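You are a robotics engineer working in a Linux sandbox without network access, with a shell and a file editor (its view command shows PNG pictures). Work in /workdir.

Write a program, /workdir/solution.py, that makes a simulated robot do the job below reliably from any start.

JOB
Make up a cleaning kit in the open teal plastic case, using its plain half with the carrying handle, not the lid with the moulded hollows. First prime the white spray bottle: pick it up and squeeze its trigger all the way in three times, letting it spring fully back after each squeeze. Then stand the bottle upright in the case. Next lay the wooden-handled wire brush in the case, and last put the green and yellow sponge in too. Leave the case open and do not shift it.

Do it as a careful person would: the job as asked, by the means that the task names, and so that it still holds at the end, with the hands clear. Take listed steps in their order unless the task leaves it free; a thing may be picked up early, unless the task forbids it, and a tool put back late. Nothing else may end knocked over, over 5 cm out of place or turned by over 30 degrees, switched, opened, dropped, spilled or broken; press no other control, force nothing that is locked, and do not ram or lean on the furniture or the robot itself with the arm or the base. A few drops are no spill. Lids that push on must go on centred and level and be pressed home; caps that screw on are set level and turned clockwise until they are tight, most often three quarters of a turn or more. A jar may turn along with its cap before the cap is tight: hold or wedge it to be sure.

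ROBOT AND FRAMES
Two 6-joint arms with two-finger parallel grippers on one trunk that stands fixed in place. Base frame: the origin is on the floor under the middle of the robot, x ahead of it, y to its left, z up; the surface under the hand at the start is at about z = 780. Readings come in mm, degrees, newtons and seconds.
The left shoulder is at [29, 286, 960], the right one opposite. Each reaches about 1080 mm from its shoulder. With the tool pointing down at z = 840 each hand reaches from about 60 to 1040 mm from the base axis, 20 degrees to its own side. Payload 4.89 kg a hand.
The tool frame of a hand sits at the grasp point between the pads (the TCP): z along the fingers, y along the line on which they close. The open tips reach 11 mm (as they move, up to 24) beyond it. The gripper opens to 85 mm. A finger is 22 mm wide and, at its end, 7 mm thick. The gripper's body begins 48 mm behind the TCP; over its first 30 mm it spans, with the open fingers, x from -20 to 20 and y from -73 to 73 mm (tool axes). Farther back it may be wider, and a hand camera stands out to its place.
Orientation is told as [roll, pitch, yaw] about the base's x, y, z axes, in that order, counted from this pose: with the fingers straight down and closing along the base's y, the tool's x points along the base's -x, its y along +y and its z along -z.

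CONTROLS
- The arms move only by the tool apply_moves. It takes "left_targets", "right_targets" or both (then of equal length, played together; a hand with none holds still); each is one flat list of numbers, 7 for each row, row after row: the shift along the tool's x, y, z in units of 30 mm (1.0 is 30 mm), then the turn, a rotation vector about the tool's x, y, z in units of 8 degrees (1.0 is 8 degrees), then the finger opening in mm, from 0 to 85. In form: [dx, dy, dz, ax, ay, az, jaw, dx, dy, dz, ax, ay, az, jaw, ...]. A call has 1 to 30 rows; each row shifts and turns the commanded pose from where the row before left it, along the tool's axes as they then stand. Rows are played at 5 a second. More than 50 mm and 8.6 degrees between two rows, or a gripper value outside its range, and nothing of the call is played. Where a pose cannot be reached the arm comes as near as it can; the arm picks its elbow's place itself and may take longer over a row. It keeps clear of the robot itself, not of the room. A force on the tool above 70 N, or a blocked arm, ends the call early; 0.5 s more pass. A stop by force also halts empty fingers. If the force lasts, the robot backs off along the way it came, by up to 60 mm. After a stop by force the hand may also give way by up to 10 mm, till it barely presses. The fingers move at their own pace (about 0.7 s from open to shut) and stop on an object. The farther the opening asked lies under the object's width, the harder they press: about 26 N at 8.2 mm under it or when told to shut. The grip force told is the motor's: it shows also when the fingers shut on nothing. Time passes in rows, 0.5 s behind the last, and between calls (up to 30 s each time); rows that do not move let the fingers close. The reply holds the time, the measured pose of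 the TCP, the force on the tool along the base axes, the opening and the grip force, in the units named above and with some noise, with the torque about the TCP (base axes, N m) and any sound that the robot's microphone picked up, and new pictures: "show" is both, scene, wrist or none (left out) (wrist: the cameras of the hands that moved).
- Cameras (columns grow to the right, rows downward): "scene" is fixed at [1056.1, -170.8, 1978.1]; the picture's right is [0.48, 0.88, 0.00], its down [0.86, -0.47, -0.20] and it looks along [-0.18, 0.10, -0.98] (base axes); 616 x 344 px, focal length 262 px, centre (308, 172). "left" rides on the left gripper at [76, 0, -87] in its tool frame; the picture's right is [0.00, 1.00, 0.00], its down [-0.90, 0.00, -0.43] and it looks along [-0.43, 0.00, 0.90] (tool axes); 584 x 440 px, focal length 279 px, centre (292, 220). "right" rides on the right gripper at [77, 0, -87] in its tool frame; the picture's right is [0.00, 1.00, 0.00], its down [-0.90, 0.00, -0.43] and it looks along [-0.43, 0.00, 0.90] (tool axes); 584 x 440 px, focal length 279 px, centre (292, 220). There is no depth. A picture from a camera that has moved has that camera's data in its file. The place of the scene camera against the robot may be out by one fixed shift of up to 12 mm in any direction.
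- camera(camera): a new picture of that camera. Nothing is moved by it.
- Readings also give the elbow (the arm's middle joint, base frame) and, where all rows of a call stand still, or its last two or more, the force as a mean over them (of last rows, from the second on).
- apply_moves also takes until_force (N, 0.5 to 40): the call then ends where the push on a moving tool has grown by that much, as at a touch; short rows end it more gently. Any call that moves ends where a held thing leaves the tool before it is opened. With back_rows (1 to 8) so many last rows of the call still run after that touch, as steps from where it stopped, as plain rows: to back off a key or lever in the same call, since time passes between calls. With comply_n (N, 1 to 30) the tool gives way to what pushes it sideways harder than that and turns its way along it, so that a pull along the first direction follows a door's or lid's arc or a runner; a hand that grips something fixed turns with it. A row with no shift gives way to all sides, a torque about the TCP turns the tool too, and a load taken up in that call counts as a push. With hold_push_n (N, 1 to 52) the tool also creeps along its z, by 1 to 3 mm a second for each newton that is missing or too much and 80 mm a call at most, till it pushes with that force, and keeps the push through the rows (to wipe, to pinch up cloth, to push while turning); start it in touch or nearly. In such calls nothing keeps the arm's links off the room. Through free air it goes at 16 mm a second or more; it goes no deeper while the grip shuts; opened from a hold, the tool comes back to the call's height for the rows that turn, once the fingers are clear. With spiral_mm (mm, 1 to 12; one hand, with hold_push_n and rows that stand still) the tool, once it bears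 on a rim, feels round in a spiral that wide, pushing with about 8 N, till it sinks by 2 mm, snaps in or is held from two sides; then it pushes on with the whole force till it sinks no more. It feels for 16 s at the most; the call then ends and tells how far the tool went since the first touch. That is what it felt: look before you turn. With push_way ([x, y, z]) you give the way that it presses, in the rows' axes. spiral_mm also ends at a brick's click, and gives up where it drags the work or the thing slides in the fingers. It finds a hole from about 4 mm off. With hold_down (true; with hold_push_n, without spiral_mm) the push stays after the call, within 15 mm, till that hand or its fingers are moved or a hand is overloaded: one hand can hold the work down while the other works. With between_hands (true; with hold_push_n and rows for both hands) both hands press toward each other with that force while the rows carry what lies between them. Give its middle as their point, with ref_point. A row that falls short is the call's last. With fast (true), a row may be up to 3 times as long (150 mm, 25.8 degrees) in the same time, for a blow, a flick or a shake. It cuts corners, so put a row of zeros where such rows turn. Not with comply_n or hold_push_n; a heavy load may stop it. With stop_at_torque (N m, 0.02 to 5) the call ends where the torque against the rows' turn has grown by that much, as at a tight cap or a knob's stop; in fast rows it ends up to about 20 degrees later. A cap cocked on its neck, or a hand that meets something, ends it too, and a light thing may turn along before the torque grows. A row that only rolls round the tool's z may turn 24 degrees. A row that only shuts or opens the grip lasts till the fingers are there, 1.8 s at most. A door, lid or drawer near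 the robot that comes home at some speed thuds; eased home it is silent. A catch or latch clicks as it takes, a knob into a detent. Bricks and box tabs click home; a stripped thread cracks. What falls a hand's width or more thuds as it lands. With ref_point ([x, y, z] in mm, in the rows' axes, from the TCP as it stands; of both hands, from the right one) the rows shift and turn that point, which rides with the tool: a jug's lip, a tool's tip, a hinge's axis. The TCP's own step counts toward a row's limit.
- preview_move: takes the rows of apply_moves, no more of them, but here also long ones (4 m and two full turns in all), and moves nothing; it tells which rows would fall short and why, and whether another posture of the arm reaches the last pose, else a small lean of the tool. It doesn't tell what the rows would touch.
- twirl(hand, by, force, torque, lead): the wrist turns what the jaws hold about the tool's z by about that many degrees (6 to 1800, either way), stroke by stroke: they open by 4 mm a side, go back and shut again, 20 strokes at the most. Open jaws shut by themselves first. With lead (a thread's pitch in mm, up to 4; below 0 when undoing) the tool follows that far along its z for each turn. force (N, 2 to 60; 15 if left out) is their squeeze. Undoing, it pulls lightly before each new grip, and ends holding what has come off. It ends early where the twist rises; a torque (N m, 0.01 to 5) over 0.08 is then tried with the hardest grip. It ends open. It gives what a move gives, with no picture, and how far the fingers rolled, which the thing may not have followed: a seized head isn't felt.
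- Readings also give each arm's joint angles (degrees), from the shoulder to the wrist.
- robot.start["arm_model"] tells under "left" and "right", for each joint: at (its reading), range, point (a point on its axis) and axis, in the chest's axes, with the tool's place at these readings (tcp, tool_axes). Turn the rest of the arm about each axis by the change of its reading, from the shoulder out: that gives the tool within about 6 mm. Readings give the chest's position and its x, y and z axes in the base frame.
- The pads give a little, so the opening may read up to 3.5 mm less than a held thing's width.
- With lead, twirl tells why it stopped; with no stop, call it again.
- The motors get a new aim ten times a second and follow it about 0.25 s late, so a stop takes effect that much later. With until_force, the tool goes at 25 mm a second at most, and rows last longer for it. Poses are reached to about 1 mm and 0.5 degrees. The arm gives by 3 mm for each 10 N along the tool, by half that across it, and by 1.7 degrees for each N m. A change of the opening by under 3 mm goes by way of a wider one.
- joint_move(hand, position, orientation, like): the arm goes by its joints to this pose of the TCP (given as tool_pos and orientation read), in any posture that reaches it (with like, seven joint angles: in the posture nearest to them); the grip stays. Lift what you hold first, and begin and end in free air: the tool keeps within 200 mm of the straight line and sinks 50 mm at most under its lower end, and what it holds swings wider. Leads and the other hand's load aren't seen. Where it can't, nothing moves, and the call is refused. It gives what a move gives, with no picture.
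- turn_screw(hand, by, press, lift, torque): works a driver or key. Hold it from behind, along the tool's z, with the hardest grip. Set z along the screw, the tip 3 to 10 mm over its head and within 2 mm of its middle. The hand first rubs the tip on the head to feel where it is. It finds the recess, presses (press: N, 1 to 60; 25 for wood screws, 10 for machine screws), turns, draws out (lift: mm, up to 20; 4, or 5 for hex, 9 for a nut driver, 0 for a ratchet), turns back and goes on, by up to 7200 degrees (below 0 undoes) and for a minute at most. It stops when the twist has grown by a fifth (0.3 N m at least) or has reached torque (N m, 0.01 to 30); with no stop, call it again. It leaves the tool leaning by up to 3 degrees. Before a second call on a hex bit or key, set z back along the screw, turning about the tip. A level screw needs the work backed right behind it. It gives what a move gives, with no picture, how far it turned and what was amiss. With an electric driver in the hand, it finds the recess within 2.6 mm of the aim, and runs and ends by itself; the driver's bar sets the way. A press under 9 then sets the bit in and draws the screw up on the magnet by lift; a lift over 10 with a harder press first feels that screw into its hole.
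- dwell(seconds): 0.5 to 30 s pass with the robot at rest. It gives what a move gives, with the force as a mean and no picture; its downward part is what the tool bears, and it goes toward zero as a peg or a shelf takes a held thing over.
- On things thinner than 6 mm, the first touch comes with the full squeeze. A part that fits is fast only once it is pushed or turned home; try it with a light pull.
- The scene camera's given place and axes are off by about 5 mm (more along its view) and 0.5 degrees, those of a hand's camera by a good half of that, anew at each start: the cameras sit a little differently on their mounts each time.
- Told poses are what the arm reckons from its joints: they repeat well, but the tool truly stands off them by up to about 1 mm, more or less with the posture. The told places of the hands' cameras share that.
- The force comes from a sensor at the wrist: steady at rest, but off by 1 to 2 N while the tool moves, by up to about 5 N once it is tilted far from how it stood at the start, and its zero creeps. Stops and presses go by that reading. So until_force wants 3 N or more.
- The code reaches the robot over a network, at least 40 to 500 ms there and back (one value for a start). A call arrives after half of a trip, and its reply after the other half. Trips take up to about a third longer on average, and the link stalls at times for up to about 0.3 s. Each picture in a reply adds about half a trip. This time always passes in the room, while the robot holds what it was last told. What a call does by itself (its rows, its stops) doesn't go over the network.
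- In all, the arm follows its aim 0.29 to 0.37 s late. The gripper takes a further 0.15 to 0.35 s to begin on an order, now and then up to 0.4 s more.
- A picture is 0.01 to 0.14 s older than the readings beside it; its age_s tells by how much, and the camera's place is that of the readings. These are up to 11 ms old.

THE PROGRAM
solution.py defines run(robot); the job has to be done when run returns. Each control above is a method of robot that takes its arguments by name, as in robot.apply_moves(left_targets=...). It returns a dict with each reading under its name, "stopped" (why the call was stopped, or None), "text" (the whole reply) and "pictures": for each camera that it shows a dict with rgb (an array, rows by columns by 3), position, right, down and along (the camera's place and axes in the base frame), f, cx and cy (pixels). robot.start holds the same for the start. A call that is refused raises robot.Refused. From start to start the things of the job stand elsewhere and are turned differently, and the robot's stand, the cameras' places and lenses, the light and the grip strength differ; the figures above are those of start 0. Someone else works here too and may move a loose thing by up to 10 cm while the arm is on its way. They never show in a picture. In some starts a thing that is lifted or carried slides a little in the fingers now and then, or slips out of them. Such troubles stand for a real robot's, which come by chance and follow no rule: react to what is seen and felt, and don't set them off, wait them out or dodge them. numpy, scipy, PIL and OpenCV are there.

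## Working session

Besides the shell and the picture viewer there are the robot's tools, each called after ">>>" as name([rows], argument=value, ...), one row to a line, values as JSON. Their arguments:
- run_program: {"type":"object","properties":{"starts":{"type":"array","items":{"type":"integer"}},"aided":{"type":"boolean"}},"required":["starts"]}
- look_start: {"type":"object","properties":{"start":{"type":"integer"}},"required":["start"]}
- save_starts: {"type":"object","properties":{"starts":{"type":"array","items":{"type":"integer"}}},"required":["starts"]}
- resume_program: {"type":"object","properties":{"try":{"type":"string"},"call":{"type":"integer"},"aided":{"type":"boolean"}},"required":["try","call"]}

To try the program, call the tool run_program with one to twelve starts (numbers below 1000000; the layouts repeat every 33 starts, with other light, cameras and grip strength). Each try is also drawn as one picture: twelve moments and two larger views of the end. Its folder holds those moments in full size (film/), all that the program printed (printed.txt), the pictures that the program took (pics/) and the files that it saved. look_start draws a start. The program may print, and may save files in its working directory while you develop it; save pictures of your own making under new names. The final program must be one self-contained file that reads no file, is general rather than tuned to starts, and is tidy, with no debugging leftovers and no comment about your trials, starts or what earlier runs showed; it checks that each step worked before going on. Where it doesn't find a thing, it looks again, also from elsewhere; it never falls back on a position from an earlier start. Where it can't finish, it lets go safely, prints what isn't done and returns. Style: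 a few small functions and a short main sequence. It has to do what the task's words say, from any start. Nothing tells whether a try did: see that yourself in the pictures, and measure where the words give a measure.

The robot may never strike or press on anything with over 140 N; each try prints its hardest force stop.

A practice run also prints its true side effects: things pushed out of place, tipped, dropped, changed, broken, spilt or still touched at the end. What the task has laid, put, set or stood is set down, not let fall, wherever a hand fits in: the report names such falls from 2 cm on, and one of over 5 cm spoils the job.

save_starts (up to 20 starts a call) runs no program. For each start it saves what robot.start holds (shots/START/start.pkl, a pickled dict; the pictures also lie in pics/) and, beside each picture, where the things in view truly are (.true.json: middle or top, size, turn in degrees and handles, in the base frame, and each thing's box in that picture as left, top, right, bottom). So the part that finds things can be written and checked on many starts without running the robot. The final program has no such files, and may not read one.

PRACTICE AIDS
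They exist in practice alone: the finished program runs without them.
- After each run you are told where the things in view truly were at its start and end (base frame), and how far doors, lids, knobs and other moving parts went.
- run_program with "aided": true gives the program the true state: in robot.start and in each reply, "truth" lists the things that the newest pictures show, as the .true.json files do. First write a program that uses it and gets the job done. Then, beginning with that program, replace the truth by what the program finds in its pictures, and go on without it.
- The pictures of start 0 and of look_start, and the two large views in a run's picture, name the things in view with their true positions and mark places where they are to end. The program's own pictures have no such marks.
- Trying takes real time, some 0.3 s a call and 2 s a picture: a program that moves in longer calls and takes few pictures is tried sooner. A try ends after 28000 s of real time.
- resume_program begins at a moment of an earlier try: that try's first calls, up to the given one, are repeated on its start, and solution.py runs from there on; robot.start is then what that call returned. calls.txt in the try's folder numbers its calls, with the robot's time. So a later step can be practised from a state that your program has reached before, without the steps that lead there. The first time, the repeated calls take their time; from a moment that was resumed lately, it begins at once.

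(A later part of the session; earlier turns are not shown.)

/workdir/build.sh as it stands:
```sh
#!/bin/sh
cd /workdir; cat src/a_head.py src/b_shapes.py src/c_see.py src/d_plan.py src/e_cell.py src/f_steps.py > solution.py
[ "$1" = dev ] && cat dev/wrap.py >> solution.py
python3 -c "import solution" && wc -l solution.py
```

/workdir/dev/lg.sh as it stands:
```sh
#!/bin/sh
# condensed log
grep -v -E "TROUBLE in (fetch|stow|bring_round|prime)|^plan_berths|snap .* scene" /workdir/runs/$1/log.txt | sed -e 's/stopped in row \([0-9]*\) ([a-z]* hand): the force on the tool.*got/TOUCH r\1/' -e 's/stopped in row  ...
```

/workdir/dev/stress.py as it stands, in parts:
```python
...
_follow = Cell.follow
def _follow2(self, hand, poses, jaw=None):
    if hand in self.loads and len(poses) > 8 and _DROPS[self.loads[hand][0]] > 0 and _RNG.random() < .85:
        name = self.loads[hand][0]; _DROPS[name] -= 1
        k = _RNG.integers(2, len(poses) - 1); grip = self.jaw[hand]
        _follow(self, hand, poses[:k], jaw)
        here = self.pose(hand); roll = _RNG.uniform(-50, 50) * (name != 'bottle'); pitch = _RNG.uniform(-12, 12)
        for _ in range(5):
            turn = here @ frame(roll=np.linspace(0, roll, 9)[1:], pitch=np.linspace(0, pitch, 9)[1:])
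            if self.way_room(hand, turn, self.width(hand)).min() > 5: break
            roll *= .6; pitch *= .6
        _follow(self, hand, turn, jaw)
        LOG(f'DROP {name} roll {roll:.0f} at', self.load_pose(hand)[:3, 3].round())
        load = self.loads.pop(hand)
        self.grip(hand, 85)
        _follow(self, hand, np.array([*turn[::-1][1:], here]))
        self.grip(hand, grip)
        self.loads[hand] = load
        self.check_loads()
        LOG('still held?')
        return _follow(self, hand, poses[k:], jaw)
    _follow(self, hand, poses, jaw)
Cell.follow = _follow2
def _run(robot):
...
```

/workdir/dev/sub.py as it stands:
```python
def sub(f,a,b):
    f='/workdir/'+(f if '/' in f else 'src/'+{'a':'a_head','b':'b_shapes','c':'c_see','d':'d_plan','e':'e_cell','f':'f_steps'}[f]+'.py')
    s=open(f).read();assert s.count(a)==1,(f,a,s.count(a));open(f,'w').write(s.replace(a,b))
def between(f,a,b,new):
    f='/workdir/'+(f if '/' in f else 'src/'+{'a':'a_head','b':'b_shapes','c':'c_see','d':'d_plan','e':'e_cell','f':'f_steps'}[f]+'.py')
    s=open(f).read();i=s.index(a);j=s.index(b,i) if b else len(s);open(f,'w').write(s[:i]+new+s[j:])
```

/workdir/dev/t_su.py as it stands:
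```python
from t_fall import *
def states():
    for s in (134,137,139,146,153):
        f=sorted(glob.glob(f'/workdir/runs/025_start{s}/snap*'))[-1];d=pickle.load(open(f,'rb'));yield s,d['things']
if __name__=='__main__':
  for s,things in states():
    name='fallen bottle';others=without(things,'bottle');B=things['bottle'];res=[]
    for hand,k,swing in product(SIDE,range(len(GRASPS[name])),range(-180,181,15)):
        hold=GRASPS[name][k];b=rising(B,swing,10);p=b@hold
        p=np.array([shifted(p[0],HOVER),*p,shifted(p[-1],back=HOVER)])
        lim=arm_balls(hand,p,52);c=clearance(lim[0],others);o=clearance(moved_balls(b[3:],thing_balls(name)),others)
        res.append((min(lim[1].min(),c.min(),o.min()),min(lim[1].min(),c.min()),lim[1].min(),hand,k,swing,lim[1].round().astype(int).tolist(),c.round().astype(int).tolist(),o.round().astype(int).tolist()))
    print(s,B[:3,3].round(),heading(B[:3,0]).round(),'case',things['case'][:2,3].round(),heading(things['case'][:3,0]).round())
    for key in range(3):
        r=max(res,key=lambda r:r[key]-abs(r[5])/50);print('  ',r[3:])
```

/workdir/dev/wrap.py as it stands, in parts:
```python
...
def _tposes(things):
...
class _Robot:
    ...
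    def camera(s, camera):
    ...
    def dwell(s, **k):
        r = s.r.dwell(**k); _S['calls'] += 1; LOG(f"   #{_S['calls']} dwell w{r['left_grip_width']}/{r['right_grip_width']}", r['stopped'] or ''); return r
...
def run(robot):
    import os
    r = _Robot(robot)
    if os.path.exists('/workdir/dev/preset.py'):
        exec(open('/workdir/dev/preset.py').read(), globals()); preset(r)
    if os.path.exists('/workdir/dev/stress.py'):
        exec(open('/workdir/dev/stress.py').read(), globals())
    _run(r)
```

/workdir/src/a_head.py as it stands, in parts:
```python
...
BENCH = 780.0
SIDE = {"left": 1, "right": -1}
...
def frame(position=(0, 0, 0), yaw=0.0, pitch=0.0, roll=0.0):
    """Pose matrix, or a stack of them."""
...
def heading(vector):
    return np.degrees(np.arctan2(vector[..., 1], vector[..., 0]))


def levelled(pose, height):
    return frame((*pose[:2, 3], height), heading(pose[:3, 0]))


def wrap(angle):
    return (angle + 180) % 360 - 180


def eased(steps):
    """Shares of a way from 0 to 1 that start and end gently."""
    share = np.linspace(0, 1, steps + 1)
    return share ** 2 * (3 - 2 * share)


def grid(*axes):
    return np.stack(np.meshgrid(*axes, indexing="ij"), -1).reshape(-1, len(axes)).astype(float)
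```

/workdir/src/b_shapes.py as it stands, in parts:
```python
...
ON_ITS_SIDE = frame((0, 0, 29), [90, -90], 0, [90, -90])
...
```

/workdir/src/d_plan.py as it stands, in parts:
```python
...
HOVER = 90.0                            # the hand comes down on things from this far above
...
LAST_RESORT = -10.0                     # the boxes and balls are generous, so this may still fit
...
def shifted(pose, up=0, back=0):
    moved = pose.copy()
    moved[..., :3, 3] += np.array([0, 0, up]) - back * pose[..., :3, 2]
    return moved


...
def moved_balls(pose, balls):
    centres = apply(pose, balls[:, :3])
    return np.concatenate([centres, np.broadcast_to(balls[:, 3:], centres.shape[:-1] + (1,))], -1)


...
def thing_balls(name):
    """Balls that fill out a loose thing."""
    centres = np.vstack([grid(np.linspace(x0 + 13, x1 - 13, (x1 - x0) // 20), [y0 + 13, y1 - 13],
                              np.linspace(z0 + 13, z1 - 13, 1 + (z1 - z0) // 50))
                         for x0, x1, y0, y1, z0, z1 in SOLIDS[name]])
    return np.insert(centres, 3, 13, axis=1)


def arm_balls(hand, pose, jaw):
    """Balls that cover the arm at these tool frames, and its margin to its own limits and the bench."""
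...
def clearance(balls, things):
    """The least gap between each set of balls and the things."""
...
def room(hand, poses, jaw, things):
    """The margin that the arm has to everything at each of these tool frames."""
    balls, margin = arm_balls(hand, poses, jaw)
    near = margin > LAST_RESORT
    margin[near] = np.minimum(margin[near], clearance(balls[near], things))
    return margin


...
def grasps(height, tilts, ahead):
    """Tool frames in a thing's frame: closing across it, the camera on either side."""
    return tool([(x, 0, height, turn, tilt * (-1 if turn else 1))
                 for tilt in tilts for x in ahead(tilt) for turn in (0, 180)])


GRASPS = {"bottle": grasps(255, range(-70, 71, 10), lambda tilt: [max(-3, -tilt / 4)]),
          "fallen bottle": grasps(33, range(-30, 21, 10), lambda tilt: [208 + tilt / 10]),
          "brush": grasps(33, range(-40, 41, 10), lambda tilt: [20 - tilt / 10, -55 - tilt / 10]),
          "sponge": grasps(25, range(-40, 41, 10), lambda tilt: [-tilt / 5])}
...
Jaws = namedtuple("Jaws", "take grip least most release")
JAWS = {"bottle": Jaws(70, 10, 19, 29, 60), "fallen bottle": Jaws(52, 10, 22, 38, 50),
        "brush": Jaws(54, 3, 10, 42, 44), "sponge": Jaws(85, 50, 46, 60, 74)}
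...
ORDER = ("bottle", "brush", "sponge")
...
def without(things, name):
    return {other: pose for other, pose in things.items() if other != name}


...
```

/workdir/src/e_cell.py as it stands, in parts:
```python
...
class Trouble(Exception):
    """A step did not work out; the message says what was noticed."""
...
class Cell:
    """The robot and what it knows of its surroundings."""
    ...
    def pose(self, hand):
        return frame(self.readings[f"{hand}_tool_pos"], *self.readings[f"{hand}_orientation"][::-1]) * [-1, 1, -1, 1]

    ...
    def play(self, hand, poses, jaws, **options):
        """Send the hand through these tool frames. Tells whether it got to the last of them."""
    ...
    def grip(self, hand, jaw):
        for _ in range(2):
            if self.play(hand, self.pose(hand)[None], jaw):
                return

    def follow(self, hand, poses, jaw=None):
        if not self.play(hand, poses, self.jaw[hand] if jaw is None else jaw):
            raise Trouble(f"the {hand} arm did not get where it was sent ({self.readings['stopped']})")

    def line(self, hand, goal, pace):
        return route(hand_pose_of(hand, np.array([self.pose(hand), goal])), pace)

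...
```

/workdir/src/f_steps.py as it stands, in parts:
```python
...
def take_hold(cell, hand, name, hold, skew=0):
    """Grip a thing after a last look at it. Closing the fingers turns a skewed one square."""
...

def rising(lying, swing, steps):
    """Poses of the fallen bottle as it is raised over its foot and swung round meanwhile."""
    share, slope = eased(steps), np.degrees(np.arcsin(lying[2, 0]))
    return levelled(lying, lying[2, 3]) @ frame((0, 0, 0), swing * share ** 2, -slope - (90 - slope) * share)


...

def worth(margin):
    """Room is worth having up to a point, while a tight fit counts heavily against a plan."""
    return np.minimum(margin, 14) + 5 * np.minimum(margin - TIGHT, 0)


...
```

```bash
cd /workdir; for s in 134 137 153; do dev/lg.sh 025_start$s | grep -A8 "take_hold right bottle" | grep -E " n[0-9]* " | tail -3 | cut -c1-120; done; ls runs | grep -v -E "^02[0-5]" | tr '\n' ' ' | cut -c1-1500; echo; grep -l "^stand_up" runs/*/log.txt | tr '\n' ' '; echo; for f in runs/0{15,21}_*/printed.txt; do echo "$(dirname $f | cut -c6-) $(grep -c . $f) $(grep 'no longer between' $f | awk '{print $3}' | tr '\n' ' ')"; done | awk 'NF>2'
```

```text
 #23 t75.2 r n24 [760,42,1126,60,40] F[-0.3,0.1,0.2] w85.3/70.6 g0.0 
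 #25 t77.2 r n2 [763,43,1125,60,40] F[-0.2,0.9,0.4] w85.3/70.6 g0.1 
 #27 t84.4 r n1 [762,44,1035,60,40] F[0.0,1.2,0.7] w85.3/24.1 g36.7 
 #54 t155.9 r n1 [642,-118,1125,-119,30] F[1.4,-0.5,-0.6] w85.2/70.8 g0.0 
 #56 t157.6 r n2 [642,-121,1124,-120,30] F[0.8,-0.1,-0.3] w85.2/70.5 g0.1 
 #58 t164.1 r n1 [641,-119,1036,-120,30] F[1.1,-1.2,-0.1] w85.2/24.0 g42.1 
 #52 t150.2 r n1 [764,-123,1125,119,40] F[1.4,0.3,0.4] w85.1/71.0 g0.0 
 #54 t151.7 r n2 [762,-123,1125,119,40] F[1.3,-0.2,0.7] w85.1/71.0 g0.1 
 #56 t158.6 r n1 [762,-122,1035,119,40] F[0.3,-0.2,0.6] w85.1/24.1 g31.7 
003_start0 004_start0 005_start0 005_start1 005_start10 005_start11 005_start2 005_start3 005_start4 005_start5 005_start6 005_start7 005_start8 005_start9 006_start0 007_start0 007_start1 007_start2 007_start3 008_start2 009_start2 010_start2 010_start3 010_start4 010_start5 010_start6 010_start7 011_start2 011_start24 011_start4 011_start5 011_start6 011_start7 012_start2 013_start41 013_start42 013_start43 013_start44 013_start45 013_start46 013_start47 013_start48 013_start49 013_start50 013_start51 013_start52 014_start42 014_start44 014_start49 014_start52 014_start53 014_start54 014_start55 014_start56 014_start58 014_start59 014_start60 014_start61 015_start128 015_start129 015_start130 015_start131 015_start132 015_start133 015_start134 015_start135 015_start136 015_start137 015_start138 015_start139 016_start134 016_start135 017_start131 017_start134 017_start135 018_start134 019_start134 

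runs/011_start2/log.txt runs/011_start7/log.txt runs/012_start2/log.txt runs/014_start55/log.txt runs/025_start134/log.txt runs/025_start137/log.txt runs/025_start139/log.txt runs/025_start146/log.txt runs/025_start153/log.txt 
015_start129 7 bottle bottle bottle bottle 
015_start130 4 brush 
015_start131 6 bottle bottle 
015_start136 5 bottle brush brush 
015_start137 2 bottle 
021_start145 13 brush brush 
021_start148 2 brush 
021_start150 13 bottle bottle 
021_start152 13 brush 
```

```bash
cd /workdir; for s in 134 137 153; do dev/lg.sh 025_start$s | grep -A12 "take_hold right bottle" | grep -E " n[0-9]* .*g[2-4][0-9]" | head -3 | cut -c1-120; done; echo; echo "real slips in logged runs:"; for f in runs/0{10,11,13,14,16,17,20,23,24}_*/log.txt; do d=$(dirname $f | cut -c6-); dev/lg.sh $d | grep -E "LEFT|no longer between" | grep -E "LEFT" | sed "s/^/$d/" | cut -c1-100; done | sed 's/F\[[^]]*\]//' | head -50; cat runs/021_start150/printed.txt | head -4; grep -n -E "dwell|left the" runs/021_start150/calls.txt | head
```

```text
 #27 t84.4 r n1 [762,44,1035,60,40] F[0.0,1.2,0.7] w85.3/24.1 g36.7 
 #28 t86.2 r n4 [762,43,1084,60,40] F[-0.2,0.5,-8.5] w85.3/24.1 g36.9 
 #29 t97.5 r n22 [1003,-279,1134,23,40] F[-1.1,0.3,-7.1] w85.3/24.1 g36.5 
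 #14 t45.9 r n1 [771,-9,1036,-127,-10] F[-0.1,0.1,0.0] w85.2/24.0 g43.1 
 #15 t47.5 r n4 [770,-9,1085,-127,-10] F[0.6,0.7,-9.0] w85.2/24.0 g43.0 
 #16 t49.3 r n4 [736,-38,1085,-125,-10] F[0.0,0.7,-8.7] w85.2/24.0 g42.9 
 #14 t47.3 r n1 [840,-103,1036,142,-20] F[-0.3,-1.5,2.1] w85.1/24.1 g32.1 
 #15 t48.9 r n4 [840,-104,1084,142,-20] F[-0.4,-2.0,-7.7] w85.1/24.1 g32.2 
 #16 t51.1 r n7 [771,-113,1086,123,-20] F[0.1,-1.0,-8.0] w85.1/24.1 g31.3 

real slips in logged runs:
010_start2 #13 t39.2 l n1 [981,166,1035,39,70]  w24.0/85.1 g33.1 LEFT r1
010_start2 #30 t75.1 l n1 [429,479,1201,0,0]  w85.1/9.9 g0.0 LEFT r1
010_start2 #75 t195.4 r n28 [739,-129,1138,26,39]  w84.7/9.7 g0.1 LEFT r14 heard: thu
010_start4 #49 t140.1 l n1 [430,480,1200,0,1]  w85.3/9.9 g0.1 LEFT r1
010_start6 #74 t200.8 r n30 [666,84,913,47,0]  w85.0/14.3 g0.0 LEFT r14
011_start2 #57 t158.3 r n26 [670,-131,1137,20,35]  w85.1/10.3 g0.1 LEFT r9
011_start7 #16 t49.2 r n20 [722,-87,1086,-80,-30]  w85.2/10.0 g0.0 LEFT r20
013_start44 #32 t72.5 r n22 [668,-114,1085,10,30]  w85.2/10.0 g0.1 LEFT r19
013_start49 #190 t489.6 r n4 [545,280,863,22,0]  w85.2/5.5 g0.1 LEFT r4
013_start51 #28 t83.5 r n28 [654,-117,1086,16,60]  w85.3/9.9 g0.0 LEFT r27
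014_start54 #30 t77.3 r n30 [662,-95,1085,32,40]  w85.2/10.4 g0.0 LEFT r29
014_start55 #58 t169.6 r n30 [695,-146,1132,-12,17]  w84.8/10.3 g0.1 LEFT r13
014_start56 #63 t158.7 r n30 [720,-79,1084,-20,-10]  w85.2/10.1 g0.1 LEFT r2
014_start59 #15 t39.0 r n21 [743,-32,1086,-8,60]  w85.0/10.5 g0.1 LEFT r13
016_start134 #34 t109.8 l n10 [655,-76,1036,-70,85]  w49.7/24.1 g29.3 LEFT r9 heard: 
016_start134TROUBLE in squeeze the left arm did not get where it was sent (LEFT r9)
016_start134 #79 t236.6 l n10 [716,-77,1034,-71,85]  w49.0/24.1 g36.8 LEFT r9 heard: 
016_start134TROUBLE in squeeze the left arm did not get where it was sent (LEFT r9)
016_start134 #108 t322.8 l n10 [655,-77,1036,-70,85]  w49.7/24.1 g31.8 LEFT r9 heard:
016_start134TROUBLE in squeeze the left arm did not get where it was sent (LEFT r9)
017_start131 #15 t42.1 r n21 [653,-9,1086,50,20]  w85.2/10.4 g0.0 LEFT r13
017_start131 #48 t140.5 l n8 [657,-77,1035,-70,85]  w54.0/24.0 g10.8 LEFT r8 heard: 
017_start134 #43 t127.8 l n8 [658,-76,1035,-70,85]  w53.3/24.1 g10.7 LEFT r8 heard: c
017_start135 #39 t106.0 l n8 [506,-107,1035,-70,85]  w53.6/24.0 g11.4 LEFT r8 heard:
023_start152 #92 t497.9 r n22 [888,-348,911,-29,10]  w85.1/6.8 g0.1 LEFT r19
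024_start141 #149 t472.7 r n1 [886,-238,910,158,0]  w85.1/2.0 g0.0 LEFT r1
024_start152 #29 t90.7 r n30 [691,-93,1108,20,-20]  w85.1/9.5 g0.1 LEFT r17
024_start152 #165 t522.0 r n20 [783,-227,906,-121,0]  w85.1/2.3 g0.1 LEFT r11
024_start152 #194 t627.7 r n26 [975,-380,910,133,-10]  w85.1/3.6 g0.0 LEFT r26
Setback: the bottle is no longer between the fingers.
Setback: the bottle is no longer between the fingers.
Setback: cannot see the brush.
Setback: cannot see the brush.
21:21 56.1 s dwell
46:46 139.7 s dwell
```

```bash
cd /workdir/dev; cp -r ../src src_025; python3 - <<'E'
from sub import *
sub('d','''"fallen bottle": grasps(33, range(-30, 21, 10), lambda tilt: [208 + tilt / 10]),''',
'''"fallen bottle": grasps(33, range(-50, 21, 10), lambda tilt: [191] + [208 + tilt / 10] * (tilt >= -30)),''')
between('f','def rising','def worth','''def rising(lying, moves, steps):
    """Poses of the fallen bottle as it is raised over its foot, for each (swing round, its lateness, slide ahead)."""
    swing, lateness, slide = np.moveaxis(moves, -1, 0)[..., None]
    share, slope = eased(steps), np.degrees(np.arcsin(lying[2, 0]))
    feet = (slide * share)[..., None] * [1, 0, 0]
    return levelled(lying, lying[2, 3]) @ frame(feet, swing * share ** lateness, -slope - (90 - slope) * share)


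def plan_rising(things):
    """The hand, the hold and the move that raise the fallen bottle with the most room."""
    name, others = "fallen bottle", without(things, "bottle")
    moves = grid(range(-180, 181, 20), (.7, 1.2, 2), (0, 25, 50))
    bottles = rising(things["bottle"], moves, 12)
    own = clearance(moved_balls(bottles[:, 4:], thing_balls(name)), others).min(1)
    plans = []
    for hand, hold in product(SIDE, GRASPS[name]):
        poses = bottles @ hold
        poses = np.concatenate([shifted(poses[:, :1], HOVER), poses, shifted(poses[:, -1:], back=50)], 1)
        balls, limits = arm_balls(hand, poses, JAWS[name].take)
        margins = np.array([limits.min(1), clearance(balls, others).min(1), own])
        merit = np.array([1, .5, .2]) @ worth(margins) - np.abs(moves) @ [.1, 0, .3]
        plans.append((merit.max(), margins[:2, merit.argmax()].min(), hand, hold, moves[merit.argmax()]))
    _, margin, *plan = max(plans, key=lambda plan: plan[0])
    if margin < 3 * LAST_RESORT:
        raise Trouble("neither hand can stand the fallen bottle up")
    return plan


def stand_up(cell):
    """Take the fallen bottle by its neck and stand it on its foot."""
    name, (hand, hold, move) = "fallen bottle", plan_rising(cell.things)
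    cell.things[name], cell.looks[name] = cell.things.pop("bottle"), cell.looks["bottle"]
    try:
        take_hold(cell, hand, name, hold)
        cell.follow(hand, rising(cell.things[name], move, 60) @ hold, until_force=30)
        cell.grip(hand, JAWS[name].release)
        cell.play(hand, cell.line(hand, shifted(cell.pose(hand), back=HOVER), .5), cell.jaw[hand], until_force=10)
    finally:
        cell.things["bottle"] = rising(cell.things.pop(name), move, 1)[-1] @ ON_ITS_SIDE[0]


''')
sub('e','''    def follow(self, hand, poses, jaw=None):
        if not self.play(hand, poses, self.jaw[hand] if jaw is None else jaw):''','''    def follow(self, hand, poses, jaw=None, **options):
        if not self.play(hand, poses, self.jaw[hand] if jaw is None else jaw, **options):''')
E
cat > t_su2.py <<'E'
from t_su import *
def show(tag,things):
    t=time.time()
    try: hand,hold,move=plan_rising(things)
    except Trouble as e: print(tag,'NONE');return
    name='fallen bottle';others=without(things,'bottle');b=rising(things['bottle'],move,30);p=b@hold
    p=np.array([shifted(p[0],HOVER),*p,shifted(p[-1],back=50)]);lim=arm_balls(hand,p,52)
    print(tag,hand,'x',hold[0,3].round(),'tilt',np.degrees(np.arcsin(hold[0,2])).round(),'cam',np.sign(hold[0,0]),move,'lim',lim[1].min().round(),lim[1].argmin(),'clear',clearance(lim[0],others).min().round(),clearance(lim[0],others).argmin(),'own',clearance(moved_balls(b[10:],thing_balls(name)),others).min().round(),f'{time.time()-t:.0f}s')
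S=list(states())
for s,things in S: show(s,things)
rng=np.random.default_rng(1)
for k in range(16):
    things=dict(S[k%5][1])
    while True:
        P=frame((rng.uniform(560,900),rng.uniform(-250,150),BENCH),rng.uniform(0,360))
        if clearance(moved_balls(P,thing_balls('fallen bottle')),without(things,'bottle'))>-5:break
    things['bottle']=P;show(f'{P[:2,3].round()} {heading(P[:3,0]):.0f}',things)
E
python3 t_su2.py
```

```text
134 right x 208.0 tilt -0.0 cam -1.0 [120.    0.7  50. ] lim -28.0 12 clear -14.0 5 own -14.0 4s
137 right x 210.0 tilt 20.0 cam -1.0 [80.  2.  0.] lim -1.0 0 clear -34.0 27 own -31.0 3s
139 left x 207.0 tilt -10.0 cam 1.0 [180.    0.7   0. ] lim 16.0 32 clear -21.0 1 own 5.0 2s
146 right x 191.0 tilt -20.0 cam -1.0 [-100.     0.7   50. ] lim 8.0 14 clear 1.0 1 own -6.0 2s
153 NONE
[841. -86.] -162 right x 191.0 tilt -40.0 cam 1.0 [-100.     0.7    0. ] lim 19.0 1 clear 20.0 0 own 8.0 2s
[ 714. -196.] 145 right x 191.0 tilt -50.0 cam -1.0 [0.  0.7 0. ] lim 12.0 32 clear 20.0 0 own 20.0 3s
[ 629. -145.] -90 right x 191.0 tilt -50.0 cam -1.0 [0.  0.7 0. ] lim 20.0 0 clear 20.0 0 own 20.0 2s
[655. -56.] -7 right x 191.0 tilt -0.0 cam -1.0 [0.  0.7 0. ] lim 14.0 31 clear 20.0 0 own 20.0 2s
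[887.  40.] -165 left x 191.0 tilt -10.0 cam -1.0 [120.    1.2  50. ] lim 10.0 15 clear 20.0 0 own 20.0 2s
[573. -39.] 165 right x 191.0 tilt -50.0 cam -1.0 [0.  0.7 0. ] lim 20.0 0 clear 20.0 0 own 20.0 2s
[ 653. -247.] -128 right x 191.0 tilt -20.0 cam -1.0 [20.   0.7  0. ] lim 16.0 1 clear 20.0 0 own 20.0 2s
[633.   6.] -70 right x 191.0 tilt -30.0 cam -1.0 [20.   0.7  0. ] lim 17.0 31 clear 20.0 0 own 8.0 2s
[864. -81.] -148 right x 191.0 tilt -40.0 cam 1.0 [-120.     0.7    0. ] lim 12.0 20 clear 20.0 0 own 20.0 2s
[568.  19.] -29 left x 191.0 tilt -0.0 cam -1.0 [0.  0.7 0. ] lim 14.0 31 clear 20.0 0 own 20.0 1s
[841. 104.] -122 left x 191.0 tilt -40.0 cam -1.0 [20.   0.7  0. ] lim 20.0 0 clear 20.0 0 own 17.0 2s
[ 562. -145.] 152 right x 191.0 tilt -50.0 cam -1.0 [0.  0.7 0. ] lim 20.0 0 clear 20.0 0 own 20.0 1s
[ 899. -153.] 92 NONE
[ 585. -147.] -85 right x 191.0 tilt -40.0 cam -1.0 [0.  0.7 0. ] lim 20.0 0 clear 20.0 0 own 20.0 2s
[ 797. -199.] 135 right x 191.0 tilt -50.0 cam -1.0 [-20.    0.7   0. ] lim 20.0 0 clear 20.0 0 own 16.0 1s
[703.  16.] 164 right x 191.0 tilt -50.0 cam -1.0 [-40.    0.7   0. ] lim 20.0 0 clear 20.0 0 own 20.0 1s
```

```bash
cd /workdir/dev; python3 - <<'E'
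from sub import *
sub('d','''grasps(33, range(-50, 21, 10), lambda tilt: [191] + [208 + tilt / 10] * (tilt >= -30)),''','''np.vstack([grasps(33, range(-30, 21, 10), lambda tilt: [208 + tilt / 10]),
                                      grasps(33, range(-40, 21, 10), lambda tilt: [192 - tilt / 10])]),''')
sub('d','Jaws(52, 10, 22, 38, 50)','Jaws(52, 10, 22, 42, 50)')
sub('f','rising(things["bottle"], moves, 12)','rising(things["bottle"], moves, 24)')
sub('f','bottles[:, 4:]','bottles[:, 8:]')
sub('dev/stress.py','def _follow2(self, hand, poses, jaw=None):','def _follow2(self, hand, poses, jaw=None, **options):')
sub('dev/stress.py','''    _follow(self, hand, poses, jaw)
Cell''','''    _follow(self, hand, poses, jaw, **options)
Cell''')
E
python3 t_su2.py; mv stress.py stress_off.py
cat > preset.py <<'E'
def preset(r):
    global ORDER
    r.start = dict(r.start)
    r.start.update(r.r.dwell(seconds=.5))
    r.start['pictures'] = {c: r.r.camera(camera=c)['pictures'][c] for c in ('left', 'right', 'scene')}
    init = Cell.__init__
    def init2(self, robot):
        init(self, robot)
        self.squeezes = 3
        T = _tposes(r.r.camera(camera='scene')['truth'])
        T.update(_tposes(r.r.camera(camera='right')['truth'])); T.update(_tposes(r.r.camera(camera='left')['truth']))
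        self.things.update({n: levelled(p[0], BENCH) for n, p in T.items()})
        self.dropped.add('bottle')
    Cell.__init__ = init2
    st = stow
    def stow2(cell, name):
        st(cell, name); raise KeyboardInterrupt
    globals()['stow'] = stow2
    lg = let_go; n = [0]
    def let_go2(cell):
        lg(cell); n[0] += 1
        if n[0] > 3: raise KeyboardInterrupt
    globals()['let_go'] = let_go2
E
python3 - <<'E'
from sub import *
sub('dev/wrap.py','''    _run(r)
''','''    try: _run(r)
    except KeyboardInterrupt: print('dev stop')
''')
E
cd ..; ./build.sh dev; for s in 134 137 139 146; do echo $s $(dev/lg.sh 025_start$s | awk '/DROP/{d=NR} {l[NR]=$0} END{for(i=d;i<=NR;i++) if(l[i] ~ /snap .* left/){print l[i]; break}}'); done
```

```text
134 right x 193.0 tilt -10.0 cam -1.0 [120.    0.7  50. ] lim -29.0 13 clear -13.0 6 own -14.0 6s
137 right x 191.0 tilt 10.0 cam -1.0 [20.   0.7 50. ] lim -17.0 32 clear -1.0 1 own -5.0 5s
139 left x 207.0 tilt -10.0 cam 1.0 [180.    0.7   0. ] lim 16.0 32 clear -21.0 1 own 5.0 3s
146 right x 194.0 tilt -20.0 cam -1.0 [-100.     0.7   50. ] lim 8.0 14 clear 1.0 1 own -6.0 6s
153 NONE
[841. -86.] -162 right x 205.0 tilt -30.0 cam 1.0 [-100.     0.7    0. ] lim 20.0 0 clear 20.0 0 own 8.0 3s
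[ 714. -196.] 145 right x 205.0 tilt -30.0 cam -1.0 [-20.    0.7   0. ] lim 20.0 0 clear 20.0 0 own 5.0 3s
[ 629. -145.] -90 right x 205.0 tilt -30.0 cam -1.0 [0.  0.7 0. ] lim 20.0 0 clear 20.0 0 own 20.0 4s
[655. -56.] -7 right x 208.0 tilt -0.0 cam -1.0 [0.  0.7 0. ] lim 20.0 32 clear 20.0 0 own 20.0 3s
[887.  40.] -165 left x 193.0 tilt -10.0 cam -1.0 [100.    0.7  50. ] lim 9.0 14 clear 20.0 0 own 20.0 3s
[573. -39.] 165 right x 196.0 tilt -40.0 cam -1.0 [0.  0.7 0. ] lim 20.0 0 clear 20.0 0 own 20.0 2s
[ 653. -247.] -128 right x 194.0 tilt -20.0 cam -1.0 [20.   0.7  0. ] lim 14.0 1 clear 20.0 0 own 20.0 3s
[633.   6.] -70 right x 205.0 tilt -30.0 cam -1.0 [20.   0.7  0. ] lim 17.0 31 clear 20.0 0 own 8.0 3s
[864. -81.] -148 right x 205.0 tilt -30.0 cam 1.0 [-140.     0.7    0. ] lim 18.0 18 clear 20.0 0 own 20.0 3s
[568.  19.] -29 left x 192.0 tilt -0.0 cam -1.0 [0.  0.7 0. ] lim 15.0 32 clear 20.0 0 own 20.0 2s
[841. 104.] -122 left x 205.0 tilt -30.0 cam -1.0 [20.   0.7  0. ] lim 20.0 0 clear 20.0 0 own 17.0 3s
[ 562. -145.] 152 right x 205.0 tilt -30.0 cam -1.0 [0.  0.7 0. ] lim 20.0 0 clear 20.0 0 own 20.0 2s
[ 899. -153.] 92 NONE
[ 585. -147.] -85 right x 205.0 tilt -30.0 cam -1.0 [0.  0.7 0. ] lim 20.0 0 clear 20.0 0 own 20.0 3s
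[ 797. -199.] 135 right x 196.0 tilt -40.0 cam -1.0 [-20.    0.7   0. ] lim 18.0 32 clear 20.0 0 own 16.0 3s
[703.  16.] 164 right x 205.0 tilt -30.0 cam -1.0 [-40.    0.7   0. ] lim 20.0 0 clear 20.0 0 own 20.0 2s
1219 solution.py
134 #40 snap 8 left
137 #71 snap 15 left
139 #28 snap 6 left
146 #54 snap 13 left
```

>>> resume_program(try="025_start139", call=27, aided=true)

```text
start 139: the program ran to its end; ended at 327 s after 90 calls; force stops 0; side effects: spray tipped; picture: runs/026_start139/film.png
truly, at the start (base frame, mm): spray bottle middle [874.0, 59.0, 915.0], turned 54.0 degrees; spray bottle trigger middle [853.0, 29.0, 1005.0], turned to -0.0 degrees (shut 0.0, open 20.0); teal tool case top [930.0, -344.0, 788.0], turned -95.0 degrees; wire brush middle [496.0, 146.0, 800.0], turned -47.0 degrees; sponge middle [728.0, 135.0, 796.0]; tool case middle [895.0, -342.0, 816.0], turned -92.0 degrees; steel surface plate middle [417.0, 36.0, 786.0], turned -45.0 degrees; tester test key middle [849.0, 287.0, 852.0], slid to -0.0 (shut 0.0, open 2.0)
truly, at the end (base frame, mm): spray bottle middle [766.0, 188.0, 817.0], turned 26.0 degrees; spray bottle trigger middle [696.0, 254.0, 833.0], turned to -0.0 degrees (shut 0.0, open 20.0); teal tool case top [930.0, -344.0, 788.0], turned -95.0 degrees; wire brush middle [496.0, 146.0, 800.0], turned -47.0 degrees; sponge middle [713.0, 141.0, 801.0]; tool case middle [895.0, -342.0, 816.0], turned -92.0 degrees; tester test key middle [849.0, 287.0, 852.0], slid to -0.0 (shut 0.0, open 2.0); tester run key middle [916.0, 220.0, 852.0], slid to -0.0 (shut 0.0, open 2.0); steel surface plate middle [417.0, 36.0, 786.0], turned -45.0 degrees; die grinder middle [1084.0, 486.0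, 809.0], turned -45.0 degrees
truly, parts that move: spray bottle trigger turns from 0 (shut) to 20 (open) degrees: -0 at the start, -0 to -0 on the way, -0 at the end; tester test key slides from 0 (shut) to 2 (open) mm: -0 at the start, -0 to -0 on the way, -0 at the end; tester run key slides from 0 (shut) to 2 (open) mm: -0 at the start, -0 to -0 on the way, -0 at the end; grinder switch slides from 0 (shut) to 12 (open) mm: 0 at the start, 0 to 0 on the way, 0 at the end
Setback: the fingers met something on the way down to the fallen bottle.
Setback: the fingers met something on the way down to the fallen bottle.
Setback: the fingers met something on the way down to the fallen bottle.
Setback: the fingers met something on the way down to the fallen bottle.
dev stop
```

>>> resume_program(try="025_start146", call=53, aided=true)

```text
start 146: the program ran to its end; ended at 593 s after 141 calls; force stops 0; side effects: none; picture: runs/027_start146/film.png
truly, at the start (base frame, mm): spray bottle middle [803.0, -74.0, 915.0], turned -137.0 degrees; teal tool case top [954.0, -391.0, 788.0], turned 138.0 degrees; wire brush middle [556.0, 237.0, 800.0], turned -157.0 degrees; sponge middle [728.0, 134.0, 796.0]; tool case middle [976.0, -364.0, 816.0], turned 141.0 degrees; steel surface plate middle [417.0, 35.0, 786.0], turned -45.0 degrees; inner tool case latch middle [614.0, -609.0, 894.0], turned to 17.0 degrees (shut 0.0, open 100.0); tester test key middle [849.0, 286.0, 852.0], slid to -0.0 (shut 0.0, open 2.0); tool case lid middle [806.0, -574.0, 816.0], turned to 175.0 degrees (shut 0.0, open 175.0); tester run key middle [916.0, 220.0, 852.0], slid to -0.0 (shut 0.0, open 2.0)
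truly, at the end (base frame, mm): spray bottle middle [1013.0, -468.0, 923.0], turned -143.0 degrees; teal tool case top [949.0, -389.0, 788.0], turned 138.0 degrees; wire brush middle [556.0, 237.0, 800.0], turned -157.0 degrees; sponge middle [728.0, 134.0, 796.0]; tool case middle [970.0, -362.0, 816.0], turned 141.0 degrees; tool case lid middle [801.0, -572.0, 816.0], turned to 175.0 degrees (shut 0.0, open 175.0); outer tool case latch middle [810.0, -768.0, 894.0], turned to 17.3 degrees (shut 0.0, open 100.0); carton end flap middle [1433.0, -381.0, 1030.0], turned to -0.1 degrees (shut -70.0, open 40.0)
truly, parts that move: inner tool case latch turns from 0 (shut) to 100 (open) degrees: 17 at the start, 17 to 17.2 on the way, 17.2 at the end; tester test key slides from 0 (shut) to 2 (open) mm: -0 at the start, -0 to -0 on the way, -0 at the end; tool case lid turns from 0 (shut) to 175 (open) degrees: 175 at the start, 175 to 175 on the way, 175 at the end; tester run key slides from 0 (shut) to 2 (open) mm: -0 at the start, -0 to -0 on the way, -0 at the end; outer tool case latch turns from 0 (shut) to 100 (open) degrees: 17 at the start, 17 to 17.3 on the way, 17.3 at the end; spray bottle trigger turns from 0 (shut) to 20 (open) degrees: -0 at the start, -0 to -0 on the way, -0 at the end; carton end flap turns from -70 (shut) to 40 (open) degrees: -0.1 at the start, -0.1 to -0.1 on the way, -0.1 at the end; carton bottom flap turns from -100 (shut) to 30 (open) degrees: 0.1 at the start, 0.1 to 0.1 on the way, 0.1 at the end
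Setback: the bottle is no longer between the fingers.
Setback: no clear way for the right arm.
dev stop
```

>>> resume_program(try="025_start134", call=39, aided=true)

```text
start 134: the program ran to its end; ended at 396 s after 88 calls; force stops 0; side effects: spray tipped; spray was dropped, not set down; spray bottle was let fall 17 cm into its place; picture: runs/028_start134/film.png
truly, at the start (base frame, mm): spray bottle middle [982.0, 163.0, 915.0], turned -111.0 degrees; spray bottle trigger middle [995.0, 197.0, 1005.0], turned to -0.0 degrees (shut 0.0, open 20.0); teal tool case top [937.0, -314.0, 788.0], turned -166.0 degrees; wire brush middle [651.0, 441.0, 800.0], turned 30.0 degrees; sponge middle [693.0, 170.0, 796.0]; tool case middle [927.0, -281.0, 816.0], turned -163.0 degrees; tester test key middle [814.0, 322.0, 852.0], slid to -0.0 (shut 0.0, open 2.0); tester run key middle [880.0, 255.0, 852.0], slid to -0.0 (shut 0.0, open 2.0); steel surface plate middle [382.0, 71.0, 786.0], turned -45.0 degrees
truly, at the end (base frame, mm): spray bottle middle [901.0, -385.0, 844.0], turned 127.0 degrees; spray bottle trigger middle [853.0, -467.0, 864.0], turned to -0.0 degrees (shut 0.0, open 20.0); teal tool case top [936.0, -317.0, 788.0], turned -166.0 degrees; wire brush middle [651.0, 441.0, 800.0], turned 30.0 degrees; sponge middle [693.0, 170.0, 796.0]; tool case middle [926.0, -284.0, 816.0], turned -163.0 degrees; tool case lid middle [1006.0, -541.0, 816.0], turned to 175.0 degrees (shut 0.0, open 175.0); outer tool case latch middle [1173.0, -644.0, 894.0], turned to 17.4 degrees (shut 0.0, open 100.0)
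truly, parts that move: spray bottle trigger turns from 0 (shut) to 20 (open) degrees: -0 at the start, -0 to -0 on the way, -0 at the end; tester test key slides from 0 (shut) to 2 (open) mm: -0 at the start, -0 to -0 on the way, -0 at the end; tester run key slides from 0 (shut) to 2 (open) mm: -0 at the start, -0 to -0 on the way, -0 at the end; tool case lid turns from 0 (shut) to 175 (open) degrees: 175 at the start, 175 to 175 on the way, 175 at the end; grinder collet turns from 0 (shut) to 360 (open) degrees: 0 at the start, 0 to 0 on the way, 0 at the end; grinder switch slides from 0 (shut) to 12 (open) mm: 0 at the start, 0 to 0 on the way, 0 at the end; inner tool case latch turns from 0 (shut) to 100 (open) degrees: 17.3 at the start, 17.3 to 17.4 on the way, 17.4 at the end; outer tool case latch turns from 0 (shut) to 100 (open) degrees: 17.3 at the start, 17.3 to 17.4 on the way, 17.4 at the end
Setback: the fingers met something on the way down to the fallen bottle.
Setback: neither hand can stand the fallen bottle up.
Setback: the fingers met something on the way down to the fallen bottle.
Setback: the fingers met something on the way down to the fallen bottle.
dev stop
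```

>>> resume_program(try="025_start137", call=70, aided=true)

```text
start 137: the program ran to its end; ended at 422 s after 74 calls; force stops 0; side effects: spray tipped; spray was dropped, not set down; spray bottle was let fall 17 cm into its place; picture: runs/029_start137/film.png
truly, at the start (base frame, mm): spray bottle middle [769.0, -12.0, 915.0], turned 54.0 degrees; spray bottle trigger middle [747.0, -41.0, 1005.0], turned to -0.0 degrees (shut 0.0, open 20.0); teal tool case top [945.0, -270.0, 788.0], turned -88.0 degrees; wire brush middle [554.0, 94.0, 800.0], turned -46.0 degrees; sponge middle [728.0, 135.0, 796.0]; tool case middle [911.0, -273.0, 816.0], turned -85.0 degrees; steel surface plate middle [417.0, 36.0, 786.0], turned -45.0 degrees; tester test key middle [849.0, 287.0, 852.0], slid to -0.0 (shut 0.0, open 2.0)
truly, at the end (base frame, mm): spray bottle middle [995.0, -253.0, 851.0], turned 79.0 degrees; spray bottle trigger middle [1073.0, -305.0, 876.0], turned to -0.0 degrees (shut 0.0, open 20.0); wire brush middle [554.0, 94.0, 800.0], turned -46.0 degrees; sponge middle [728.0, 135.0, 796.0]; tool case middle [923.0, -274.0, 816.0], turned -85.0 degrees; tool case lid middle [1191.0, -251.0, 816.0], turned to 175.0 degrees (shut 0.0, open 175.0); outer tool case latch middle [1327.0, -109.0, 894.0], turned to 17.0 degrees (shut 0.0, open 100.0); inner tool case latch middle [1342.0, -365.0, 894.0], turned to -0.0 degrees (shut 0.0, open 100.0)
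truly, parts that move: spray bottle trigger turns from 0 (shut) to 20 (open) degrees: -0 at the start, -0 to -0 on the way, -0 at the end; tester test key slides from 0 (shut) to 2 (open) mm: -0 at the start, -0 to -0 on the way, -0 at the end; tester run key slides from 0 (shut) to 2 (open) mm: -0 at the start, -0 to -0 on the way, -0 at the end; tool case lid turns from 0 (shut) to 175 (open) degrees: 175 at the start, 175 to 175 on the way, 175 at the end; outer tool case latch turns from 0 (shut) to 100 (open) degrees: 17 at the start, 17 to 17 on the way, 17 at the end; inner tool case latch turns from 0 (shut) to 100 (open) degrees: -0 at the start, -0 to -0 on the way, -0 at the end; carton end flap turns from -70 (shut) to 40 (open) degrees: -0.1 at the start, -0.1 to -0.1 on the way, -0.1 at the end
Setback: the right arm did not get where it was sent (None).
Setback: the right arm did not get where it was sent (None).
Setback: the right arm did not get where it was sent (None).
Setback: the right arm did not get where it was sent (None).
dev stop
```

```bash
cd /workdir; for r in 026_start139 028_start134 029_start137; do echo == $r; dev/lg.sh $r | awk '/^stand_up/{c++} c==1' | grep -v "snap\|fit case" | head -11 | cut -c1-150; done; echo == 146; dev/lg.sh 027_start146 | grep -v "snap\|fit \(case\|tester\|brush\|sponge\)" | awk '/^stand_up/{c++} c>=1' | grep -v " l n" | head -70 | cut -c1-150
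```

```text
== 026_start139
stand_up
take_hold left fallen bottle
 #13 t134.1 r n2 [430,-480,1201,0,0] F[0.4,0.3,0.3] w85.1/85.1 g0.0 
 #14 t137.9 l n15 [745,248,903,-65,40] F[0.5,1.6,-2.6] w52.4/85.1 g0.0 
 fit bottle~0 q0.64 a51162 at [849 71 780.] 123 moved [ -7.4 -19 0 ] 8.5 
 #16 t140.1 l n4 [741,235,903,-57,40] F[0.4,2.2,-2.4] w52.4/85.1 g0.1 
 #17 t142.8 l n14g [741,235,873,-57,40] F[-0.4,1.7,-0.5] w52.4/85.1 g0.2 TOUCH r8
 #18 t144.4 l n10g [741,235,873,-57,40] F[-0.2,2.3,-1.4] w52.4/85.1 g0.9 TOUCH r4
TROUBLE in take_hold the fingers met something on the way down to the fallen bottle
TROUBLE in stand_up the fingers met something on the way down to the fallen bottle
let_go
== 028_start134
stand_up
take_hold right fallen bottle
 #13 t175.8 l n2 [430,480,1200,0,0] F[-0.2,0.5,-0.2] w85.3/85.3 g0.2 
 #14 t182.8 r n30 [842,-407,967,-133,2] F[0.0,-0.7,-0.4] w85.3/51.8 g0.0 
 #15 t185.0 r n6 [843,-421,954,-145,2] F[-0.2,-0.4,-0.3] w85.3/51.8 g0.0 
 fit bottle~0 q0.89 a36455 at [1001 -308 790.] -145 moved [ 2 -2 0.] 0.0 
 #17 t187.0 r n2 [840,-419,954,-145,2] F[0.7,-0.3,-0.4] w85.3/51.8 g0.1 
 #18 t191.5 r n14g [840,-419,884,-145,2] F[-1.4,-0.3,1.4] w85.3/51.8 g0.1 TOUCH r12
 #19 t193.0 r n4g [840,-419,884,-145,2] F[-1.0,-0.6,1.0] w85.3/51.8 g0.0 TOUCH r3
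TROUBLE in take_hold the fingers met something on the way down to the fallen bottle
TROUBLE in stand_up the fingers met something on the way down to the fallen bottle
== 029_start137
stand_up
take_hold right fallen bottle
 #13 t253.9 l n2 [430,480,1200,0,0] F[0.4,0.8,-0.3] w85.2/84.9 g0.1 
 #14 t256.7 r n11 [1030,-251,975,-9,23] F[0.2,0.2,-1.1] w85.2/51.9 g0.0 
TROUBLE in take_hold the right arm did not get where it was sent (None)
TROUBLE in stand_up the right arm did not get where it was sent (None)
let_go
 #15 t258.1 r n1 [1030,-250,975,-9,23] F[0.1,0.3,-0.7] w85.2/72.0 g0.0 
 #16 t260.7 r n8 [994,-244,1058,-9,23] F[0.9,0.8,-1.2] w85.2/72.0 g0.1 
survey
 #17 t264.6 r n15 [700,-379,1271,25,20] F[0.7,0.9,-0.6] w85.2/72.0 g0.0 
== 146
stand_up
take_hold right fallen bottle
 #14 t216.2 r n30 [812,-340,964,139,-6] F[-0.2,-0.3,-0.1] w85.2/52.0 g0.0 
 #15 t218.1 r n5 [814,-346,956,148,-6] F[-0.6,-0.1,0.3] w85.2/52.0 g0.1 
 fit bottle~0 q0.82 a39203 at [ 967 -444 790.] 147 moved [-0 2 0.] -0.4 
 #17 t219.7 r n2 [814,-346,956,148,-7] F[-0.4,-0.3,-0.3] w85.2/52.0 g0.0 
 #18 t224.7 r n14g [813,-347,865,148,-7] F[0.3,-0.4,-0.1] w85.2/52.0 g0.1 
 #19 t227.0 r n1 [813,-347,865,148,-7] F[0.2,-0.5,0.5] w85.2/30.5 g35.8 
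 #20 t235.8 r n30g [950,-333,959,88,30] F[1.2,-2.3,-5.5] w85.2/30.5 g35.3 
 #21 t243.2 r n30g [902,-440,984,47,70] F[1.0,-4.0,-10.7] w85.2/30.5 g36.1 
 #22 t244.3 r n1g [902,-442,983,47,70] F[0.2,-3.8,-10.3] w85.2/30.5 g36.2 
 #23 t245.7 r n1 [902,-442,984,47,70] F[0.4,-4.1,-2.7] w85.2/50.8 g0.0 
 #24 t250.4 r n8g [844,-504,1014,47,70] F[0.8,-3.7,-3.0] w85.2/50.8 g0.1 
survey
 #26 t258.1 r n14 [700,-380,1270,25,20] F[0.4,-1.3,-1.4] w85.2/50.8 g0.1 
 #27 t259.6 r n1 [700,-380,1270,25,20] F[0.6,-1.6,-1.2] w85.2/85.2 g0.1 
 TRUTH spray bottle [ 860 -379 847.] -> [ 910 -431 923.] yaw -47.0 tilt 0
 #31 t264.5 r n8 [865,-392,1170,2,8] F[-0.4,-0.4,-0.8] w85.2/85.2 g0.1 
 #34 t271.5 r n8 [822,-567,1110,-1,8] F[0.0,-1.3,-0.3] w85.2/85.2 g0.1 
 #36 t274.9 r n11 [829,-306,1109,-2,8] F[0.2,-0.8,-0.2] w85.2/85.2 g0.1 
 FALLEN bottle~0 q0.71 a47709 at [ 911 -432 922.] yaw 134 p-0 | true [910.0,-431.0,923.0] yaw -47.0 tilt 0 z [788.0,1058.0]
 fit bottle q0.71 a47737 at [ 913 -433 788.] 133 moved [0 0 0.] -0.9 ERR [-0 -0.3 0 ] yaw 0.4 pitch -0.0 tt 0
 #38 t293.1 r n16 [519,-151,1299,30,5] F[0.2,-0.6,-0.1] w85.2/85.2 g0.0 
 #43 t300.2 r n14 [431,-480,1199,0,0] F[-0.2,-0.3,-0.3] w85.2/85.2 g0.1 
 FALLEN brush~0 q0.93 a11711 at [554 239 800.] yaw -157 p-0 | true [556.0,237.0,800.0] yaw -157.0 tilt 0 z [780.0,820.0]
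fetch bottle
 margin 7.5 cpu 4.7
bring_round bottle
take_hold right bottle 0
 #49 t331.3 r n30 [897,-433,1136,130,-20] F[-0.3,0.4,0.1] w85.2/70.5 g0.0 
 #50 t332.8 r n3 [910,-430,1133,134,-20] F[0.4,-0.5,-0.5] w85.2/70.5 g0.0 
 fit bottle q0.85 a6502 at [ 912 -433 788.] 133 moved [ 1 -0 0.] 0.0 ERR [ 1 -0.3 0 ] yaw 0.4 pitch -0.0 tt 0
 #52 t334.4 r n2 [907,-429,1133,133,-20] F[-0.6,0.1,-0.1] w85.2/70.5 g0.1 
 #53 t339.4 r n14g [909,-429,1043,133,-20] F[-1.0,0.2,-0.6] w85.2/70.5 g0.0 
 #54 t341.2 r n1 [909,-429,1043,134,-20] F[-1.4,-0.4,-0.7] w85.2/24.0 g35.2 
 #55 t342.9 r n4 [910,-430,1092,133,-20] F[-0.5,0.5,-8.9] w85.2/24.0 g35.7 
 #56 t345.9 r n20 [849,-300,1141,137,-20] F[0.0,0.7,-1.1] w85.2/9.5 g0.0 LEFT r11
 #57 dwell w85.2/9.5 
let_go
 #58 t349.0 r n1 [848,-299,1143,137,-20] F[-0.9,-0.8,-0.7] w85.2/29.5 g0.0 
 #59 t351.5 r n8 [826,-278,1228,137,-20] F[-0.9,-0.3,-0.3] w85.2/29.5 g0.0 
survey
 #60 t358.4 r n30 [661,-263,1300,31,6] F[0.3,-0.7,-0.7] w85.2/29.5 g0.1 
 #61 t360.4 r n6 [620,-260,1301,5,12] F[0.5,-0.9,-1.5] w85.2/29.5 g0.0 
 #62 t362.1 r n1 [620,-260,1300,5,12] F[0.4,-1.0,-1.3] w85.2/85.2 g0.0 
 TRUTH spray bottle [ 910 -431 923.] -> [ 883 -367 923.] yaw -49.0 tilt 0
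 #67 t370.7 r n12 [865,-391,1171,2,8] F[0.4,-0.6,-0.7] w85.2/85.2 g0.1 
 #70 t376.5 r n5 [792,-443,1110,9,8] F[0.8,-0.3,-0.1] w85.2/85.2 g0.1 
 #72 t379.9 r n11 [754,-186,1110,9,8] F[0.0,-1.2,-0.2] w85.2/85.2 g0.0 
 #74 t384.7 r n17 [430,-480,1200,0,0] F[-0.2,-0.2,-0.2] w85.2/85.2 g0.1 
 FALLEN bottle~0 q0.67 a50644 at [ 884 -367 922.] yaw 131 p-0 | true [883.0,-367.0,923.0] yaw -49.0 tilt 0 z [788.0,1058.0]
 fit bottle q0.67 a50644 at [ 885 -369 788.] 131 moved [0 0 0.] -0.0 ERR [ 0.2 -0.3 0 ] yaw 0.2 pitch -0.0 tt 0
 FALLEN brush~0 q0.96 a11831 at [557 240 800.] yaw -157 p-0 | true [556.0,237.0,800.0] yaw -157.0 tilt 0 z [780.0,820.0]
fetch bottle
 margin 9.8 cpu 4.5
bring_round bottle
take_hold right bottle 0
 #80 t431.3 r n30 [878,-367,1133,130,-10] F[-0.9,0.1,-0.2] w85.2/70.5 g0.1 
 #81 t432.5 r n2 [884,-368,1133,132,-10] F[-0.3,-0.5,0.1] w85.2/70.5 g0.0 
 fit bottle q0.92 a6532 at [ 887 -371 788.] 130 moved [-2 0.1 0 ] -0.9 ERR [-1.8 -0.2 0 ] yaw -0.6 pitch -0.0 tt 0
 #83 t434.2 r n2 [885,-369,1133,131,-10] F[-0.4,-0.4,-0.1] w85.2/70.5 g0.1 
 #84 t439.2 r n14g [885,-368,1042,131,-10] F[-0.1,-1.1,-0.8] w85.2/70.5 g0.0 
 #85 t441.1 r n1 [885,-369,1042,130,-10] F[-0.9,-0.8,-0.1] w85.2/24.0 g35.3 
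 #86 t442.9 r n4 [886,-369,1092,130,-10] F[-0.7,-0.6,-8.9] w85.2/24.0 g36.3 
 #87 t447.2 r n17 [718,-237,1084,120,-10] F[0.1,0.3,-7.9] w85.2/24.0 g36.0 
set_down right
 #88 t448.5 r n2 [718,-239,1084,120,-10] F[-0.2,-0.1,-8.0] w85.2/24.0 g36.0 
 #89 t452.0 r n11g [719,-238,1035,120,-10] F[-0.2,-1.0,-5.5] w85.2/24.0 g36.0 TOUCH r10
 #90 t453.7 r n1 [719,-238,1035,120,-10] F[0.1,-1.2,-0.4] w85.2/60.8 g0.0 
 #91 t455.7 r n6 [718,-237,1125,120,-10] F[0.0,0.1,-0.2] w85.2/60.8 g0.1 
```

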